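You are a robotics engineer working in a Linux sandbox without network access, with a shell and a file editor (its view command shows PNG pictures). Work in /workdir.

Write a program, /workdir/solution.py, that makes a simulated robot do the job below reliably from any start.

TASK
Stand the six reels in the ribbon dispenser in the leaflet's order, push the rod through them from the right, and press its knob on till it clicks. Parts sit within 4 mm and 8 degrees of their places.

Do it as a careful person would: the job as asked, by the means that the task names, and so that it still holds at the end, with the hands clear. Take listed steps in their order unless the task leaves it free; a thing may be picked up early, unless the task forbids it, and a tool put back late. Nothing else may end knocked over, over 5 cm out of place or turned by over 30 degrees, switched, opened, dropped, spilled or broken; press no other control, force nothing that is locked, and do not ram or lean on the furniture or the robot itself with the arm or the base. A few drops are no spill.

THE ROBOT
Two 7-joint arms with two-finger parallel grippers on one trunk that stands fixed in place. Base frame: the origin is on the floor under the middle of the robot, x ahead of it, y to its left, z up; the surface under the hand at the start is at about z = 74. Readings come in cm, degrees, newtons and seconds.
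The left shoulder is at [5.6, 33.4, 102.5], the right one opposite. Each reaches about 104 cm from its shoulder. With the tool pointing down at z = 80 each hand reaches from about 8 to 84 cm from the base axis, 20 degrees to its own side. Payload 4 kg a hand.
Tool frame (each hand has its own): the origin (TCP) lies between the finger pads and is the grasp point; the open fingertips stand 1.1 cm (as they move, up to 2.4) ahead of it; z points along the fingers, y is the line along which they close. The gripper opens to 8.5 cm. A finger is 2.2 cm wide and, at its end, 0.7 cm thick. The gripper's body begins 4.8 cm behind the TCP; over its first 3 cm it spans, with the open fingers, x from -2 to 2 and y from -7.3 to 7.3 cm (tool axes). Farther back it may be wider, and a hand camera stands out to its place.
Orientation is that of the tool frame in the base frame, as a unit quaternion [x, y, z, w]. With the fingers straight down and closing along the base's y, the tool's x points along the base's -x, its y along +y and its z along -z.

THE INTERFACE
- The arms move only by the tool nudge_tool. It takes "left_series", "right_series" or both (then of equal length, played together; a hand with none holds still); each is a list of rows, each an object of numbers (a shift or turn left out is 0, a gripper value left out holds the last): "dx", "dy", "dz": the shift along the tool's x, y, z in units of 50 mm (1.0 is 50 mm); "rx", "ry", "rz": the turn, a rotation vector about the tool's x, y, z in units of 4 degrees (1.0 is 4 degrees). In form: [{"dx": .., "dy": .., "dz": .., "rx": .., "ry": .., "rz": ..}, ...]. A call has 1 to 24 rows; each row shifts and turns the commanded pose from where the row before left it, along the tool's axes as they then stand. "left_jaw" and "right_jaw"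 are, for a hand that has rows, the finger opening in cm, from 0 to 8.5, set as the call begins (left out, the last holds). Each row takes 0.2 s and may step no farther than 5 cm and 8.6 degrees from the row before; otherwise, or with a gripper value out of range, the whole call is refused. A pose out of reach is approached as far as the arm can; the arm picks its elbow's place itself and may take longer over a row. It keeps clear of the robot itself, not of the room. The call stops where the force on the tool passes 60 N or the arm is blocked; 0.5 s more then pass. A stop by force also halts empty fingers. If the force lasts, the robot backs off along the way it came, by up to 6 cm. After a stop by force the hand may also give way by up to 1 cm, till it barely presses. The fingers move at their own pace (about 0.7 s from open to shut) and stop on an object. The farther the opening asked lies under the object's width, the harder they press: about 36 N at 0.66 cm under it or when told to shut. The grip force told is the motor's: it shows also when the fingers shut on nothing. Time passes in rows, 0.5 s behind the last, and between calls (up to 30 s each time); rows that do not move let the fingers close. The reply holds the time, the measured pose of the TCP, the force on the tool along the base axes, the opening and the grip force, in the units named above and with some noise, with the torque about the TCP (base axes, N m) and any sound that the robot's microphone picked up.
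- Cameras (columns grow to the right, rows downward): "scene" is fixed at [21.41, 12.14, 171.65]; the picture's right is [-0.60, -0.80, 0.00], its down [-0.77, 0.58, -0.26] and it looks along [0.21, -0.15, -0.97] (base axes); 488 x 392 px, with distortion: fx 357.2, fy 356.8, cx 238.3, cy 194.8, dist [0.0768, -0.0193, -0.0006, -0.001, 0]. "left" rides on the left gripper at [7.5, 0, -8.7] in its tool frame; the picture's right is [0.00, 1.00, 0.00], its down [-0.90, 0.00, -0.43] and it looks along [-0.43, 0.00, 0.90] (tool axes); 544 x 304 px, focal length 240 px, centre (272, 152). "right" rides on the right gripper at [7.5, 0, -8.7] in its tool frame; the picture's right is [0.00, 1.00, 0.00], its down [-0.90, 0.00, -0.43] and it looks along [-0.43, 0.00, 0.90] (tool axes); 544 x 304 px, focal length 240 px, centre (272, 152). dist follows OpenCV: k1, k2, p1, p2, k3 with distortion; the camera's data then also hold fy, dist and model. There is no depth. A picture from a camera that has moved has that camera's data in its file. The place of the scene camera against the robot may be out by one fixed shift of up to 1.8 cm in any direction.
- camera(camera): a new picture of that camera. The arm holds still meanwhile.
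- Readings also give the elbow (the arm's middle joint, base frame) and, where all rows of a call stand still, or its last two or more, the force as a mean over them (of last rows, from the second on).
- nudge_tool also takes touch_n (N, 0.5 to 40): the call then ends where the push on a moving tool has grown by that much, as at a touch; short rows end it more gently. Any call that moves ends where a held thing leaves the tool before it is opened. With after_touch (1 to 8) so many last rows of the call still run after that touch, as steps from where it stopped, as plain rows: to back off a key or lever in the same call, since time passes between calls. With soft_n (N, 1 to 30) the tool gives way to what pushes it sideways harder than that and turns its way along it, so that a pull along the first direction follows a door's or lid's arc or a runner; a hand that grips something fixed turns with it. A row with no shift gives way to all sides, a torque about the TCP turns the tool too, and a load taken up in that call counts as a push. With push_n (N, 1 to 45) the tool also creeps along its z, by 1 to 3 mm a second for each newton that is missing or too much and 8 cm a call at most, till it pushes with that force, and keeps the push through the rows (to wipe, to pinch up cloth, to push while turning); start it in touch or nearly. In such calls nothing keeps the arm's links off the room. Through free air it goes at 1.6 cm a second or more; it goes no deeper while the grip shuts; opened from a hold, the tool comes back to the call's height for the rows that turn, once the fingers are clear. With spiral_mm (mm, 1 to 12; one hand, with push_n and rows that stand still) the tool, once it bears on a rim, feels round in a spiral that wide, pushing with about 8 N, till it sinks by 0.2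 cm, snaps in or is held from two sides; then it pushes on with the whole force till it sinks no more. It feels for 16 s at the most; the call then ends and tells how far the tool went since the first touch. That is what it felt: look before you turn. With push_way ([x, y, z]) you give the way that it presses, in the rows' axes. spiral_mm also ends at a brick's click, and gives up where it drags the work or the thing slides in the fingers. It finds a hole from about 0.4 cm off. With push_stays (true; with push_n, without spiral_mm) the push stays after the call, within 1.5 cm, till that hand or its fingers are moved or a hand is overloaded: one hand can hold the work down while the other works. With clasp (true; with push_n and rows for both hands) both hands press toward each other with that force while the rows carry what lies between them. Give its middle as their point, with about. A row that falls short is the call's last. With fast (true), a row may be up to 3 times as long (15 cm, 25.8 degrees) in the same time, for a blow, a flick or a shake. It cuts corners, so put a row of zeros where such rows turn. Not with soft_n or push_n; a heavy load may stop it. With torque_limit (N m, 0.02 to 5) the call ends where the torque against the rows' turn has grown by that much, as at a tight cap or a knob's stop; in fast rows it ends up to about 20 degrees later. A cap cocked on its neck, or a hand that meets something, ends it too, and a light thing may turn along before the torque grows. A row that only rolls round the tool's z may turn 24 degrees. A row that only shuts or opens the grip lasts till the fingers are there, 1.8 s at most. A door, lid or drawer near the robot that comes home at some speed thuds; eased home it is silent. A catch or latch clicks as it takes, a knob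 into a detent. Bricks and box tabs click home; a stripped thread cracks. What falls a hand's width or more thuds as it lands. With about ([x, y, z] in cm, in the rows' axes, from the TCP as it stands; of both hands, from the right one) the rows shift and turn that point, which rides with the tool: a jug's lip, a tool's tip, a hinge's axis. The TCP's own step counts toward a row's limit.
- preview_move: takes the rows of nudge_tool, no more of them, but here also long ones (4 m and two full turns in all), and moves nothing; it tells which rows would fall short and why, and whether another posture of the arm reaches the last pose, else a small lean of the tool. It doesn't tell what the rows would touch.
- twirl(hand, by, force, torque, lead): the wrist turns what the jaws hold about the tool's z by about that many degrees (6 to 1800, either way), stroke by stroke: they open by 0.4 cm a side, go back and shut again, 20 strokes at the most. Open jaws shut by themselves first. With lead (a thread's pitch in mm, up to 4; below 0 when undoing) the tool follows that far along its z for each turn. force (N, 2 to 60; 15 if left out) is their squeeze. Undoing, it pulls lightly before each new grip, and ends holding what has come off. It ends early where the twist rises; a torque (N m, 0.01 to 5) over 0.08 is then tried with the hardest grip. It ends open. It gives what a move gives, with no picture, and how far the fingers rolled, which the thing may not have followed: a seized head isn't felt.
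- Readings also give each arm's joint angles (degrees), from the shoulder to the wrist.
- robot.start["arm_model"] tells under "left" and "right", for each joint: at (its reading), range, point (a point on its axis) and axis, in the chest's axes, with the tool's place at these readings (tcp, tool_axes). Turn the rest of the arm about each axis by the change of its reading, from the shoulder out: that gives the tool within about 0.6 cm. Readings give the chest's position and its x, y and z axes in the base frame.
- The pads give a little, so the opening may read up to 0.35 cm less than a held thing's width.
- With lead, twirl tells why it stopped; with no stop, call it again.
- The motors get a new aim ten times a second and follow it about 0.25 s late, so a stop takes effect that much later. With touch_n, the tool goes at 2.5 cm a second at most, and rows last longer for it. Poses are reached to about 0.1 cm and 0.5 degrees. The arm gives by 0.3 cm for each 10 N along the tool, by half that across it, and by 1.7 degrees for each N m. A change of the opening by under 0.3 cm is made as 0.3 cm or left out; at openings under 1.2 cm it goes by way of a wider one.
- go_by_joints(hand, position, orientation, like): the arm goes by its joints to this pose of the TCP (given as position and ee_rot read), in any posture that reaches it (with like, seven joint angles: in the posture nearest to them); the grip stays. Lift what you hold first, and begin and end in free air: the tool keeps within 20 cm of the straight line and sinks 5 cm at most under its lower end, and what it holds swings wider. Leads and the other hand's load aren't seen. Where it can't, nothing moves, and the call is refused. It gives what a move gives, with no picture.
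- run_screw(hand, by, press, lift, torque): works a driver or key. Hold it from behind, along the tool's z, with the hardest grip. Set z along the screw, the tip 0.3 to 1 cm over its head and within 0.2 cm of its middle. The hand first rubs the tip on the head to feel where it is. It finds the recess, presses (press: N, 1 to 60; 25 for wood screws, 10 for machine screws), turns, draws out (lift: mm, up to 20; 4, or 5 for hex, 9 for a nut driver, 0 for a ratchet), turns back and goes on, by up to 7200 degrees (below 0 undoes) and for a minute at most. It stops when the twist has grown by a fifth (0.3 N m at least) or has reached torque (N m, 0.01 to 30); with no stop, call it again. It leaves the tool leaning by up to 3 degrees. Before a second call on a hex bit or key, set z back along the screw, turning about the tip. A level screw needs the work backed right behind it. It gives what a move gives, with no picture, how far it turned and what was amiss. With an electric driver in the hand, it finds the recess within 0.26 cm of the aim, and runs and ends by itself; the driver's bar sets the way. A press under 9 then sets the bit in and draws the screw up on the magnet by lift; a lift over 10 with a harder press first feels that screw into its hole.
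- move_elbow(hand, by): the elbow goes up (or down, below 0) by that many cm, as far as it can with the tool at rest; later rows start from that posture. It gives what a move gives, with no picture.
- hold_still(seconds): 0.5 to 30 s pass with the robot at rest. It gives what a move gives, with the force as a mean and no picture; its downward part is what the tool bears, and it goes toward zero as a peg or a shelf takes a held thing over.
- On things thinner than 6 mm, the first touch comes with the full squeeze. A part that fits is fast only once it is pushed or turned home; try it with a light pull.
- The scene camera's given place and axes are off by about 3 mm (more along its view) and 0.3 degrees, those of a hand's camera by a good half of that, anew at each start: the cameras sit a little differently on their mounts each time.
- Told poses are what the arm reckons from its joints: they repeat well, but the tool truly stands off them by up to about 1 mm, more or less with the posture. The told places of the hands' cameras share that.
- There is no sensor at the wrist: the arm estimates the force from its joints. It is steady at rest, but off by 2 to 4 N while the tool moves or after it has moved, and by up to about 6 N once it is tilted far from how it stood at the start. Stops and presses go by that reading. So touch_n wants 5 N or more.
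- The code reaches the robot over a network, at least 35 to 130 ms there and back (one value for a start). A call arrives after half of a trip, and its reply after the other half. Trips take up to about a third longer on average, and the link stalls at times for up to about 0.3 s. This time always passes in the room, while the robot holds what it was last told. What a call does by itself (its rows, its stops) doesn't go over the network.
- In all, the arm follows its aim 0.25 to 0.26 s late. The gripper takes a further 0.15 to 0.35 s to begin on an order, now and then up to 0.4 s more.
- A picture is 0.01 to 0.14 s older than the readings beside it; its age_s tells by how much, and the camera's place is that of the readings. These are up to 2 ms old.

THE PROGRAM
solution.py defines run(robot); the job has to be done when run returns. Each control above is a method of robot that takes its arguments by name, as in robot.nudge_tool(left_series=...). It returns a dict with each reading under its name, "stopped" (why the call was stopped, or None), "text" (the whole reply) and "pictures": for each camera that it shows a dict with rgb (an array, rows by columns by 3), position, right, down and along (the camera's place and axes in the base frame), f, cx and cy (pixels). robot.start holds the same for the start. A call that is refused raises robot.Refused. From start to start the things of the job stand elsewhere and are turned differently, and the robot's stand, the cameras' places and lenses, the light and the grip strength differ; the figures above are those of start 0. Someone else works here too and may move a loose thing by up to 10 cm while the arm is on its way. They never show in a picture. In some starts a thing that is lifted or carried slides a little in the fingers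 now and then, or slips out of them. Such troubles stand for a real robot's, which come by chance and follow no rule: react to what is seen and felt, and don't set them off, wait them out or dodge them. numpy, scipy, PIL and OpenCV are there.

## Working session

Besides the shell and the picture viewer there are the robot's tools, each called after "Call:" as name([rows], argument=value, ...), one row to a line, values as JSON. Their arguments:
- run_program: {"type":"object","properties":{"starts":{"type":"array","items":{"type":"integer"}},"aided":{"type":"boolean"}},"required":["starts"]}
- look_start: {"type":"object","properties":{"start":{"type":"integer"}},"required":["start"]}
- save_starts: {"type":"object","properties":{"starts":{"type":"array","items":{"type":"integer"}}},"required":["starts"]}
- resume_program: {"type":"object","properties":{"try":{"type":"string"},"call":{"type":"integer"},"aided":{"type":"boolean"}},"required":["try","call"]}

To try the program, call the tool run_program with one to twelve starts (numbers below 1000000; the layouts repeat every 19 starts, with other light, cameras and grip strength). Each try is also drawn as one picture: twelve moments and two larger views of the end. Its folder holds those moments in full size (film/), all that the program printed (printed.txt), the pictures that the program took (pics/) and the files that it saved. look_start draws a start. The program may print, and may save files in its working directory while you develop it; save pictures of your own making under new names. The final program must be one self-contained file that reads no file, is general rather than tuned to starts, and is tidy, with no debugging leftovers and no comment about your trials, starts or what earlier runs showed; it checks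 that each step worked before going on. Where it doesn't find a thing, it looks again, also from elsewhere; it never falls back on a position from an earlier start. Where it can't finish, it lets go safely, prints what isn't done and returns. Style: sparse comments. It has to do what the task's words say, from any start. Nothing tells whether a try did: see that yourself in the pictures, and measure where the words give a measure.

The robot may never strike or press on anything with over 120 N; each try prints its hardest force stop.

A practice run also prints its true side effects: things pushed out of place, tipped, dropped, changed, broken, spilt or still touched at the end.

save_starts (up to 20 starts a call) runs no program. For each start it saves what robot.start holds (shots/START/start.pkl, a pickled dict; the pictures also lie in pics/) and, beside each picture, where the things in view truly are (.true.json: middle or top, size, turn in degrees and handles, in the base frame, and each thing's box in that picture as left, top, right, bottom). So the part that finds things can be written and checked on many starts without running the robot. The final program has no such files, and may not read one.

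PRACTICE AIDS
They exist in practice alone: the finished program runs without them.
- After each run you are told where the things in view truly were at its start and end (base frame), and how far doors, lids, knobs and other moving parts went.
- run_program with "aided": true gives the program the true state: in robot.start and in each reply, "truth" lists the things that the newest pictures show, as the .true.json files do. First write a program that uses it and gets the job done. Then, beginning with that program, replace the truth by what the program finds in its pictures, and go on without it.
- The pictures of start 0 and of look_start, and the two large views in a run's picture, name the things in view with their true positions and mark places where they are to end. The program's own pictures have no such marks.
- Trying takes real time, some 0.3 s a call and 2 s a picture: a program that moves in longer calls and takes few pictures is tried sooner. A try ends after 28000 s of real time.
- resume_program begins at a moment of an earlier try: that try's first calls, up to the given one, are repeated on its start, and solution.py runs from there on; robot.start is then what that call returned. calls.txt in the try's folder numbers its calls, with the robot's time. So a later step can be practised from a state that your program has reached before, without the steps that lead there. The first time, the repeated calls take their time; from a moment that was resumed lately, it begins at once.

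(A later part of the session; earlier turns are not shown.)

Call:
run_program(starts=[1012,1013,1014,1015,1016,1017,1018,1019,1020,1021,1022,1023])

```text
start 1012: the program ran to its end; ended at 419 s after 210 calls; force stops 0; side effects: none; picture: runs/042_start1012/film.png
truly, at the start (base frame, cm): ribbon dispenser middle [48.7, 6.2, 77.3], turned 94.0 degrees; white tulle reel middle [28.7, -24.1, 77.3], turned -2.0 degrees; teal tulle reel middle [30.0, 20.6, 77.3], turned -2.0 degrees; yellow satin reel middle [28.5, -29.3, 77.3], turned -2.0 degrees; pink lace reel middle [29.7, 10.3, 77.3], turned -2.0 degrees; brown velvet reel middle [28.8, -18.9, 77.3], turned -2.0 degrees; purple satin reel middle [29.8, 15.4, 77.3], turned -2.0 degrees; dispenser rod middle [36.9, -9.0, 76.6], turned 178.0 degrees; rod knob middle [37.5, 15.5, 76.2], turned 158.0 degrees; reel project board middle [38.6, -4.6, 75.3], turned -92.0 degrees; dispenser leaflet middle [70.2, -8.8, 87.3], turned -101.0 degrees
truly, at the end (base frame, cm): ribbon dispenser middle [48.7, 6.2, 77.3], turned -92.0 degrees; white tulle reel middle [49.0, 14.7, 78.5], turned -2.0 degrees; teal tulle reel middle [49.0, 11.4, 78.4], turned -2.0 degrees; yellow satin reel middle [48.8, 7.9, 78.5], turned -2.0 degrees; pink lace reel middle [48.8, 4.5, 78.5], turned -2.0 degrees; brown velvet reel middle [48.4, 1.1, 78.4], turned 178.0 degrees; purple satin reel middle [48.5, -2.2, 78.5], turned -2.0 degrees; dispenser rod middle [48.7, 5.0, 78.4], turned 178.0 degrees; rod knob middle [49.1, 19.0, 78.4], turned 178.0 degrees
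Setback: the yellow reel has slipped out of the right hand.
Done.

start 1013: the program ran to its end; ended at 355 s after 193 calls; force stops 0; side effects: none; picture: runs/042_start1013/film.png
truly, at the start (base frame, cm): ribbon dispenser middle [56.2, -6.8, 77.3], turned 78.0 degrees; white tulle reel middle [39.8, -24.0, 77.3], turned 0.0 degrees; teal tulle reel middle [39.4, 20.8, 77.3], turned 0.0 degrees; yellow satin reel middle [39.8, -29.2, 77.3], turned 0.0 degrees; pink lace reel middle [39.5, 10.4, 77.3], turned 0.0 degrees; brown velvet reel middle [39.7, -18.8, 77.3], turned 0.0 degrees; purple satin reel middle [39.4, 15.6, 77.3], turned 0.0 degrees; dispenser rod middle [47.4, -8.5, 76.6], turned -180.0 degrees; rod knob middle [47.2, 15.9, 76.2], turned 160.0 degrees; reel project board middle [49.0, -4.1, 75.3], turned -90.0 degrees
truly, at the end (base frame, cm): ribbon dispenser middle [56.2, -6.9, 77.3], turned -89.0 degrees; white tulle reel middle [56.2, 1.6, 78.4], turned 1.0 degrees; teal tulle reel middle [56.0, -1.9, 78.5], turned -179.0 degrees; yellow satin reel middle [56.3, -5.3, 78.5], turned 1.0 degrees; pink lace reel middle [56.3, -8.6, 78.5], turned 1.0 degrees; brown velvet reel middle [56.4, -12.0, 78.4], turned 1.0 degrees; purple satin reel middle [56.4, -15.4, 78.5], turned 1.0 degrees; dispenser rod middle [56.1, -8.0, 78.4], turned -180.0 degrees; rod knob middle [56.0, 6.0, 78.4], turned -180.0 degrees
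Done.

start 1014: the program ran to its end; ended at 951 s after 626 calls; force stops 0; side effects: none; picture: runs/042_start1014/film.png
truly, at the start (base frame, cm): ribbon dispenser middle [75.5, -11.7, 77.3], turned -99.0 degrees; white tulle reel middle [56.6, -37.2, 77.3], turned 1.0 degrees; teal tulle reel middle [56.2, 7.6, 77.3], turned 1.0 degrees; yellow satin reel middle [56.7, -42.4, 77.3], turned 1.0 degrees; pink lace reel middle [56.3, -2.8, 77.3], turned 1.0 degrees; brown velvet reel middle [56.6, -32.0, 77.3], turned 1.0 degrees; purple satin reel middle [56.3, 2.4, 77.3], turned 1.0 degrees; dispenser rod middle [64.3, -21.7, 76.6], turned -179.0 degrees; rod knob middle [64.0, 2.7, 76.2], turned 160.0 degrees; reel project board middle [65.8, -17.3, 75.3], turned -89.0 degrees
truly, at the end (base frame, cm): ribbon dispenser middle [72.2, -36.9, 77.3], turned -91.0 degrees; white tulle reel middle [72.5, -28.4, 78.4], turned -2.0 degrees; teal tulle reel middle [72.4, -31.8, 78.4], turned 178.0 degrees; yellow satin reel middle [72.3, -35.2, 78.4], turned 179.0 degrees; pink lace reel middle [72.2, -38.6, 78.5], turned -1.0 degrees; brown velvet reel middle [72.0, -41.9, 78.5], turned -1.0 degrees; purple satin reel middle [72.0, -45.4, 78.4], turned -1.0 degrees; dispenser rod middle [72.3, -40.1, 78.3], turned 175.0 degrees; rod knob middle [64.5, 5.6, 75.7], turned 82.0 degrees
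Setback: the knob doesn't click on.
Setback: the knob doesn't click on.
Setback: the knob doesn't click on.
Setback: the left hand can't reach [ 71. -25.  80.].
Setback: the left hand can't reach [ 71. -25.  80.].
Not done: the knob.

start 1015: the program ran to its end; ended at 346 s after 183 calls; force stops 0; side effects: none; picture: runs/042_start1015/film.png
truly, at the start (base frame, cm): ribbon dispenser middle [56.1, 0.0, 77.3], turned 83.0 degrees; white tulle reel middle [40.1, -30.6, 77.3], turned 3.0 degrees; teal tulle reel middle [38.0, 14.1, 77.3], turned 3.0 degrees; yellow satin reel middle [40.4, -35.8, 77.3], turned 3.0 degrees; pink lace reel middle [38.5, 3.7, 77.3], turned 3.0 degrees; brown velvet reel middle [39.9, -25.4, 77.3], turned 3.0 degrees; purple satin reel middle [38.3, 8.9, 77.3], turned 3.0 degrees; dispenser rod middle [47.2, -14.9, 76.6], turned -177.0 degrees; rod knob middle [46.0, 9.5, 76.2], turned 162.0 degrees; reel project board middle [48.5, -10.4, 75.3], turned -87.0 degrees; dispenser leaflet middle [77.7, -0.3, 87.3], turned -94.0 degrees
truly, at the end (base frame, cm): ribbon dispenser middle [56.1, -0.1, 77.3], turned -87.0 degrees; white tulle reel middle [55.6, 8.4, 78.5], turned -177.0 degrees; teal tulle reel middle [56.0, 5.0, 78.5], turned 3.0 degrees; yellow satin reel middle [55.9, 1.7, 78.5], turned -177.0 degrees; pink lace reel middle [56.3, -1.8, 78.4], turned 3.0 degrees; brown velvet reel middle [56.3, -5.2, 78.5], turned -177.0 degrees; purple satin reel middle [56.7, -8.5, 78.5], turned 3.0 degrees; dispenser rod middle [56.1, -1.2, 78.4], turned -177.0 degrees; rod knob middle [55.4, 12.8, 78.4], turned -177.0 degrees
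Done.

start 1016: the program ran to its end; ended at 314 s after 178 calls; force stops 0; side effects: none; picture: runs/042_start1016/film.png
truly, at the start (base frame, cm): ribbon dispenser middle [63.7, -5.3, 77.3], turned -89.0 degrees; white tulle reel middle [42.4, -35.5, 77.3], turned -3.0 degrees; teal tulle reel middle [44.8, 9.3, 77.3], turned -3.0 degrees; yellow satin reel middle [42.2, -40.7, 77.3], turned -3.0 degrees; pink lace reel middle [44.2, -1.1, 77.3], turned -3.0 degrees; brown velvet reel middle [42.7, -30.3, 77.3], turned -3.0 degrees; purple satin reel middle [44.5, 4.1, 77.3], turned -3.0 degrees; dispenser rod middle [51.0, -20.5, 76.6], turned 177.0 degrees; rod knob middle [52.2, 3.9, 76.2], turned 157.0 degrees; reel project board middle [52.8, -16.2, 75.3], turned -93.0 degrees; dispenser leaflet middle [84.1, -14.8, 87.3], turned -94.0 degrees
truly, at the end (base frame, cm): ribbon dispenser middle [63.7, -5.3, 77.3], turned -89.0 degrees; white tulle reel middle [63.7, 3.2, 78.4], turned 1.0 degrees; teal tulle reel middle [63.8, -0.1, 78.4], turned 1.0 degrees; yellow satin reel middle [63.8, -3.7, 78.5], turned 1.0 degrees; pink lace reel middle [63.9, -7.1, 78.5], turned 1.0 degrees; brown velvet reel middle [63.9, -10.4, 78.5], turned 1.0 degrees; purple satin reel middle [64.0, -13.9, 78.5], turned 1.0 degrees; dispenser rod middle [63.7, -6.5, 78.4], turned -179.0 degrees; rod knob middle [63.4, 7.5, 78.4], turned -179.0 degrees
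Done.

start 1017: the program ran to its end; ended at 347 s after 183 calls; force stops 0; side effects: none; picture: runs/042_start1017/film.png
truly, at the start (base frame, cm): ribbon dispenser middle [54.3, 1.4, 77.3], turned 86.0 degrees; white tulle reel middle [34.6, -31.2, 77.3], turned 2.0 degrees; teal tulle reel middle [32.6, 13.5, 77.3], turned 2.0 degrees; yellow satin reel middle [34.8, -36.4, 77.3], turned 2.0 degrees; pink lace reel middle [33.1, 3.2, 77.3], turned 2.0 degrees; brown velvet reel middle [34.4, -26.0, 77.3], turned 2.0 degrees; purple satin reel middle [32.9, 8.4, 77.3], turned 2.0 degrees; dispenser rod middle [41.7, -15.5, 76.6], turned -178.0 degrees; rod knob middle [40.6, 8.9, 76.2], turned 162.0 degrees; reel project board middle [43.1, -11.0, 75.3], turned -88.0 degrees; dispenser leaflet middle [75.4, -1.4, 87.3], turned -92.0 degrees
truly, at the end (base frame, cm): ribbon dispenser middle [52.6, 0.5, 77.3], turned -88.0 degrees; white tulle reel middle [52.4, 9.1, 78.4], turned 2.0 degrees; teal tulle reel middle [52.6, 5.5, 78.4], turned 2.0 degrees; yellow satin reel middle [52.7, 2.1, 78.5], turned 2.0 degrees; pink lace reel middle [52.8, -1.3, 78.5], turned 2.0 degrees; brown velvet reel middle [52.7, -4.7, 78.5], turned -178.0 degrees; purple satin reel middle [53.1, -8.1, 78.4], turned 2.0 degrees; dispenser rod middle [52.7, -0.7, 78.4], turned -177.0 degrees; rod knob middle [52.0, 13.3, 78.4], turned -177.0 degrees
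Done.

start 1018: the program ran to its end; ended at 321 s after 184 calls; force stops 0; side effects: none; picture: runs/042_start1018/film.png
truly, at the start (base frame, cm): ribbon dispenser middle [46.5, -12.5, 77.3], turned -89.0 degrees; white tulle reel middle [28.3, -36.0, 77.3], turned 1.0 degrees; teal tulle reel middle [27.9, 8.8, 77.3], turned 1.0 degrees; yellow satin reel middle [28.4, -41.2, 77.3], turned 1.0 degrees; pink lace reel middle [28.0, -1.6, 77.3], turned 1.0 degrees; brown velvet reel middle [28.3, -30.8, 77.3], turned 1.0 degrees; purple satin reel middle [27.9, 3.6, 77.3], turned 1.0 degrees; dispenser rod middle [36.0, -20.5, 76.6], turned -179.0 degrees; rod knob middle [35.6, 3.9, 76.2], turned 160.0 degrees; reel project board middle [37.5, -16.1, 75.3], turned -89.0 degrees; dispenser leaflet middle [66.9, -16.2, 87.3], turned -98.0 degrees
truly, at the end (base frame, cm): ribbon dispenser middle [46.5, -12.6, 77.3], turned -90.0 degrees; white tulle reel middle [46.3, -4.1, 78.4], turned -180.0 degrees; teal tulle reel middle [46.6, -7.4, 78.5], turned 0.0 degrees; yellow satin reel middle [46.4, -10.9, 78.4], turned -179.0 degrees; pink lace reel middle [46.7, -14.3, 78.5], turned 0.0 degrees; brown velvet reel middle [46.4, -17.8, 78.5], turned -180.0 degrees; purple satin reel middle [46.7, -21.1, 78.5], turned 1.0 degrees; dispenser rod middle [46.5, -13.8, 78.4], turned -179.0 degrees; rod knob middle [46.4, 0.2, 78.4], turned -180.0 degrees
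Done.

start 1019: the program ran to its end; ended at 311 s after 186 calls; force stops 0; side effects: none; picture: runs/042_start1019/film.png
truly, at the start (base frame, cm): ribbon dispenser middle [57.1, -9.7, 77.3], turned -91.0 degrees; white tulle reel middle [38.1, -32.5, 77.3], turned -1.0 degrees; teal tulle reel middle [39.3, 12.3, 77.3], turned -1.0 degrees; yellow satin reel middle [38.0, -37.7, 77.3], turned -1.0 degrees; pink lace reel middle [39.0, 1.9, 77.3], turned -1.0 degrees; brown velvet reel middle [38.3, -27.3, 77.3], turned -1.0 degrees; purple satin reel middle [39.1, 7.1, 77.3], turned -1.0 degrees; dispenser rod middle [46.3, -17.3, 76.6], turned 179.0 degrees; rod knob middle [46.8, 7.1, 76.2], turned 158.0 degrees; reel project board middle [48.0, -12.9, 75.3], turned -91.0 degrees; dispenser leaflet middle [81.0, -7.4, 87.3], turned -107.0 degrees
truly, at the end (base frame, cm): ribbon dispenser middle [57.1, -9.9, 77.3], turned -91.0 degrees; white tulle reel middle [57.4, -1.5, 78.4], turned -1.0 degrees; teal tulle reel middle [57.3, -4.8, 78.4], turned -1.0 degrees; yellow satin reel middle [57.2, -8.3, 78.4], turned -1.0 degrees; pink lace reel middle [57.2, -11.7, 78.4], turned -1.0 degrees; brown velvet reel middle [57.1, -15.1, 78.4], turned -1.0 degrees; purple satin reel middle [57.0, -18.4, 78.4], turned -1.0 degrees; dispenser rod middle [57.0, -11.0, 78.4], turned 179.0 degrees; rod knob middle [57.3, 3.0, 78.4], turned 179.0 degrees
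Done.

start 1020: the program ran to its end; ended at 362 s after 204 calls; force stops 0; side effects: none; picture: runs/042_start1020/film.png
truly, at the start (base frame, cm): ribbon dispenser middle [47.1, -2.3, 77.3], turned -79.0 degrees; white tulle reel middle [27.1, -27.3, 77.3], turned -3.0 degrees; teal tulle reel middle [29.5, 17.4, 77.3], turned -3.0 degrees; yellow satin reel middle [26.8, -32.5, 77.3], turned -3.0 degrees; pink lace reel middle [28.9, 7.0, 77.3], turned -3.0 degrees; brown velvet reel middle [27.4, -22.2, 77.3], turned -3.0 degrees; purple satin reel middle [29.2, 12.2, 77.3], turned -3.0 degrees; dispenser rod middle [35.7, -12.4, 76.6], turned 177.0 degrees; rod knob middle [36.9, 12.1, 76.2], turned 157.0 degrees; reel project board middle [37.5, -8.1, 75.3], turned -93.0 degrees; dispenser leaflet middle [66.3, 2.7, 87.3], turned -92.0 degrees
truly, at the end (base frame, cm): ribbon dispenser middle [47.3, -2.4, 77.3], turned -93.0 degrees; white tulle reel middle [47.6, 6.1, 78.4], turned 177.0 degrees; teal tulle reel middle [47.7, 2.7, 78.4], turned -3.0 degrees; yellow satin reel middle [47.3, -0.7, 78.4], turned 177.0 degrees; pink lace reel middle [47.3, -4.1, 78.4], turned -3.0 degrees; brown velvet reel middle [46.9, -7.4, 78.4], turned 177.0 degrees; purple satin reel middle [47.0, -10.8, 78.4], turned -3.0 degrees; dispenser rod middle [47.3, -3.6, 78.4], turned 177.0 degrees; rod knob middle [48.0, 10.4, 78.4], turned 177.0 degrees
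Done.

start 1021: the program ran to its end; ended at 326 s after 184 calls; force stops 0; side effects: none; picture: runs/042_start1021/film.png
truly, at the start (base frame, cm): ribbon dispenser middle [56.0, -11.2, 77.3], turned -90.0 degrees; white tulle reel middle [37.7, -34.5, 77.3], turned 0.0 degrees; teal tulle reel middle [37.6, 10.3, 77.3], turned 0.0 degrees; yellow satin reel middle [37.8, -39.7, 77.3], turned 0.0 degrees; pink lace reel middle [37.6, -0.1, 77.3], turned 0.0 degrees; brown velvet reel middle [37.7, -29.3, 77.3], turned 0.0 degrees; purple satin reel middle [37.6, 5.1, 77.3], turned 0.0 degrees; dispenser rod middle [45.5, -19.1, 76.6], turned -180.0 degrees; rod knob middle [45.3, 5.4, 76.2], turned 160.0 degrees; reel project board middle [47.0, -14.7, 75.3], turned -90.0 degrees; dispenser leaflet middle [79.1, -8.7, 87.3], turned -95.0 degrees
truly, at the end (base frame, cm): ribbon dispenser middle [56.1, -11.3, 77.3], turned -90.0 degrees; white tulle reel middle [56.2, -2.8, 78.4], turned 0.0 degrees; teal tulle reel middle [56.2, -6.2, 78.5], turned 0.0 degrees; yellow satin reel middle [55.9, -9.5, 78.4], turned -180.0 degrees; pink lace reel middle [56.2, -12.9, 78.5], turned 0.0 degrees; brown velvet reel middle [56.0, -16.3, 78.5], turned -180.0 degrees; purple satin reel middle [56.3, -19.8, 78.5], turned 0.0 degrees; dispenser rod middle [56.0, -12.4, 78.4], turned -180.0 degrees; rod knob middle [55.9, 1.6, 78.4], turned -180.0 degrees
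Done.

start 1022: the program ran to its end; ended at 390 s after 216 calls; force stops 0; side effects: none; picture: runs/042_start1022/film.png
truly, at the start (base frame, cm): ribbon dispenser middle [48.5, -13.7, 77.3], turned -104.0 degrees; white tulle reel middle [27.4, -36.3, 77.3], turned -3.0 degrees; teal tulle reel middle [29.5, 8.5, 77.3], turned -3.0 degrees; yellow satin reel middle [27.2, -41.5, 77.3], turned -3.0 degrees; pink lace reel middle [29.0, -1.9, 77.3], turned -3.0 degrees; brown velvet reel middle [27.7, -31.1, 77.3], turned -3.0 degrees; purple satin reel middle [29.2, 3.3, 77.3], turned -3.0 degrees; dispenser rod middle [35.9, -21.3, 76.6], turned 177.0 degrees; rod knob middle [36.9, 3.2, 76.2], turned 157.0 degrees; reel project board middle [37.7, -16.9, 75.3], turned -93.0 degrees; dispenser leaflet middle [70.3, -9.6, 87.3], turned -81.0 degrees
truly, at the end (base frame, cm): ribbon dispenser middle [48.0, -12.7, 77.3], turned -93.0 degrees; white tulle reel middle [48.4, -4.2, 78.5], turned 177.0 degrees; teal tulle reel middle [48.3, -7.5, 78.5], turned -3.0 degrees; yellow satin reel middle [48.0, -11.0, 78.5], turned 177.0 degrees; pink lace reel middle [48.1, -14.4, 78.4], turned -3.0 degrees; brown velvet reel middle [47.7, -17.8, 78.5], turned 176.0 degrees; purple satin reel middle [47.7, -21.2, 78.4], turned -3.0 degrees; dispenser rod middle [47.9, -13.8, 78.4], turned 177.0 degrees; rod knob middle [48.7, 0.2, 78.4], turned 177.0 degrees
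Done.

start 1023: the program ran to its end; ended at 332 s after 190 calls; force stops 0; side effects: none; picture: runs/042_start1023/film.png
truly, at the start (base frame, cm): ribbon dispenser middle [61.9, -2.2, 77.3], turned -108.0 degrees; white tulle reel middle [44.5, -33.4, 77.3], turned -1.0 degrees; teal tulle reel middle [45.1, 11.4, 77.3], turned -1.0 degrees; yellow satin reel middle [44.4, -38.6, 77.3], turned -1.0 degrees; pink lace reel middle [45.0, 1.0, 77.3], turned -1.0 degrees; brown velvet reel middle [44.6, -28.2, 77.3], turned -1.0 degrees; purple satin reel middle [45.1, 6.2, 77.3], turned -1.0 degrees; dispenser rod middle [52.5, -18.1, 76.6], turned 179.0 degrees; rod knob middle [52.8, 6.3, 76.2], turned 159.0 degrees; reel project board middle [54.1, -13.8, 75.3], turned -91.0 degrees; dispenser leaflet middle [84.0, -11.4, 87.3], turned -91.0 degrees
truly, at the end (base frame, cm): ribbon dispenser middle [62.0, -3.0, 77.3], turned -91.0 degrees; white tulle reel middle [62.3, 5.4, 78.4], turned -1.0 degrees; teal tulle reel middle [61.9, 2.0, 78.4], turned 179.0 degrees; yellow satin reel middle [62.2, -1.3, 78.5], turned -1.0 degrees; pink lace reel middle [61.9, -4.8, 78.5], turned 179.0 degrees; brown velvet reel middle [62.1, -8.1, 78.4], turned -1.0 degrees; purple satin reel middle [61.8, -11.4, 78.4], turned 179.0 degrees; dispenser rod middle [62.0, -4.2, 78.4], turned 179.0 degrees; rod knob middle [62.2, 9.8, 78.4], turned 179.0 degrees
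Done.
```

```bash
cd /workdir && ls && cat runs/042_start1014/printed.txt && wc -l src/*.py && cat runs/042_start1014/calls.txt | tail -120
```

```text
base.py
build.sh
colstat.py
e1.py
e10.py
e11.py
e12.py
e13.py
e14.py
e15.py
e16.py
e17.py
e2.py
e3.py
e4.py
e5.py
e6.py
e7.py
e8.py
e9.py
ed.py
meas.py
meas2.py
meas3.py
meas4.py
mont.py
moves.py
off.py
ov.py
pics
plan.py
runs
shots
slides.py
solution.py
src
src_v1
src_v2
src_v3
src_v4
src_v5
src_v6
src_v7
src_v8
start0
t1.py
t10.py
t11.py
t12.py
t13.py
t14.py
t15.py
t16.py
t17.py
t18.py
t19.py
t2.py
t20.py
t21.py
t22.py
t23.py
t24.py
t25.py
t26.py
t27.py
t28.py
t3.py
t4.py
t5.py
t6.py
t7.py
t8.py
t9.py
tomo.py
tomo2.py
zoom.py
Setback: the knob doesn't click on.
Setback: the knob doesn't click on.
Setback: the knob doesn't click on.
Setback: the left hand can't reach [ 71. -25.  80.].
Setback: the left hand can't reach [ 71. -25.  80.].
Not done: the knob.
  571 src/a_vision.py
  204 src/b_motion.py
  653 src/c_job.py
  105 src/d_dev.py
   39 src/x_knob.py
   70 src/x_rod.py
 1642 total
507 744.7 s nudge_tool
508 745.9 s nudge_tool
509 747.0 s nudge_tool
510 748.2 s nudge_tool
511 749.3 s nudge_tool
512 750.5 s nudge_tool
513 751.6 s nudge_tool
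514 752.8 s nudge_tool
515 754.0 s nudge_tool
516 755.1 s nudge_tool
517 756.3 s nudge_tool
518 756.3 s camera
519 757.6 s nudge_tool
520 758.7 s nudge_tool
521 759.9 s nudge_tool
522 761.0 s nudge_tool
523 762.2 s nudge_tool
524 763.3 s nudge_tool
525 764.5 s nudge_tool
526 765.8 s nudge_tool
527 767.0 s nudge_tool
528 768.1 s nudge_tool
529 768.2 s camera
530 769.4 s nudge_tool
531 770.5 s nudge_tool
532 771.7 s nudge_tool
533 772.8 s nudge_tool
534 774.0 s nudge_tool
535 775.1 s nudge_tool
536 776.3 s nudge_tool
537 777.5 s nudge_tool
538 780.7 s nudge_tool
539 782.9 s nudge_tool
540 784.1 s nudge_tool
541 785.6 s nudge_tool
542 787.0 s nudge_tool
543 793.1 s nudge_tool
544 797.1 s nudge_tool
545 797.1 s camera
546 801.3 s nudge_tool
547 801.4 s camera
548 805.0 s nudge_tool
549 805.0 s camera
550 808.6 s nudge_tool
551 808.8 s camera
552 810.9 s nudge_tool
553 813.4 s nudge_tool
554 814.8 s nudge_tool
555 814.8 s camera
556 817.4 s nudge_tool
557 819.6 s nudge_tool
558 820.7 s nudge_tool
559 820.8 s camera
560 822.0 s nudge_tool
561 823.1 s nudge_tool
562 824.3 s nudge_tool
563 825.4 s nudge_tool
564 826.6 s nudge_tool
565 827.7 s nudge_tool
566 828.9 s nudge_tool
567 830.0 s nudge_tool
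568 831.2 s nudge_tool
569 832.5 s nudge_tool
570 833.6 s nudge_tool
571 834.8 s nudge_tool
572 835.9 s nudge_tool
573 836.0 s camera
574 837.2 s nudge_tool
575 838.3 s nudge_tool
576 839.5 s nudge_tool
577 840.6 s nudge_tool
578 841.8 s nudge_tool
579 842.9 s nudge_tool
580 844.3 s nudge_tool
581 845.5 s nudge_tool
582 846.5 s nudge_tool
583 847.7 s nudge_tool
584 849.5 s nudge_tool
585 850.3 s nudge_tool
586 852.8 s nudge_tool
587 863.0 s nudge_tool
588 865.5 s nudge_tool
589 867.3 s nudge_tool
590 868.9 s nudge_tool
591 870.2 s nudge_tool
592 876.2 s nudge_tool
593 880.0 s nudge_tool
594 880.0 s camera
595 884.2 s nudge_tool
596 884.2 s camera
597 887.8 s nudge_tool
598 887.9 s camera
599 891.5 s nudge_tool
600 891.5 s camera
601 893.6 s nudge_tool
602 896.2 s nudge_tool
603 897.5 s nudge_tool
604 897.6 s camera
605 900.2 s nudge_tool
606 902.6 s nudge_tool
607 903.8 s nudge_tool
608 903.8 s camera
609 905.0 s nudge_tool
610 906.6 s nudge_tool
611 907.4 s nudge_tool
612 910.0 s nudge_tool
613 919.9 s nudge_tool
614 923.2 s nudge_tool
615 924.4 s nudge_tool
616 925.9 s nudge_tool
617 927.3 s nudge_tool
618 928.4 s nudge_tool
619 929.6 s nudge_tool
620 931.1 s nudge_tool
621 934.9 s nudge_tool
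622 936.2 s nudge_tool
623 942.3 s nudge_tool
624 943.6 s nudge_tool
625 949.8 s nudge_tool
626 951.1 s nudge_tool
```

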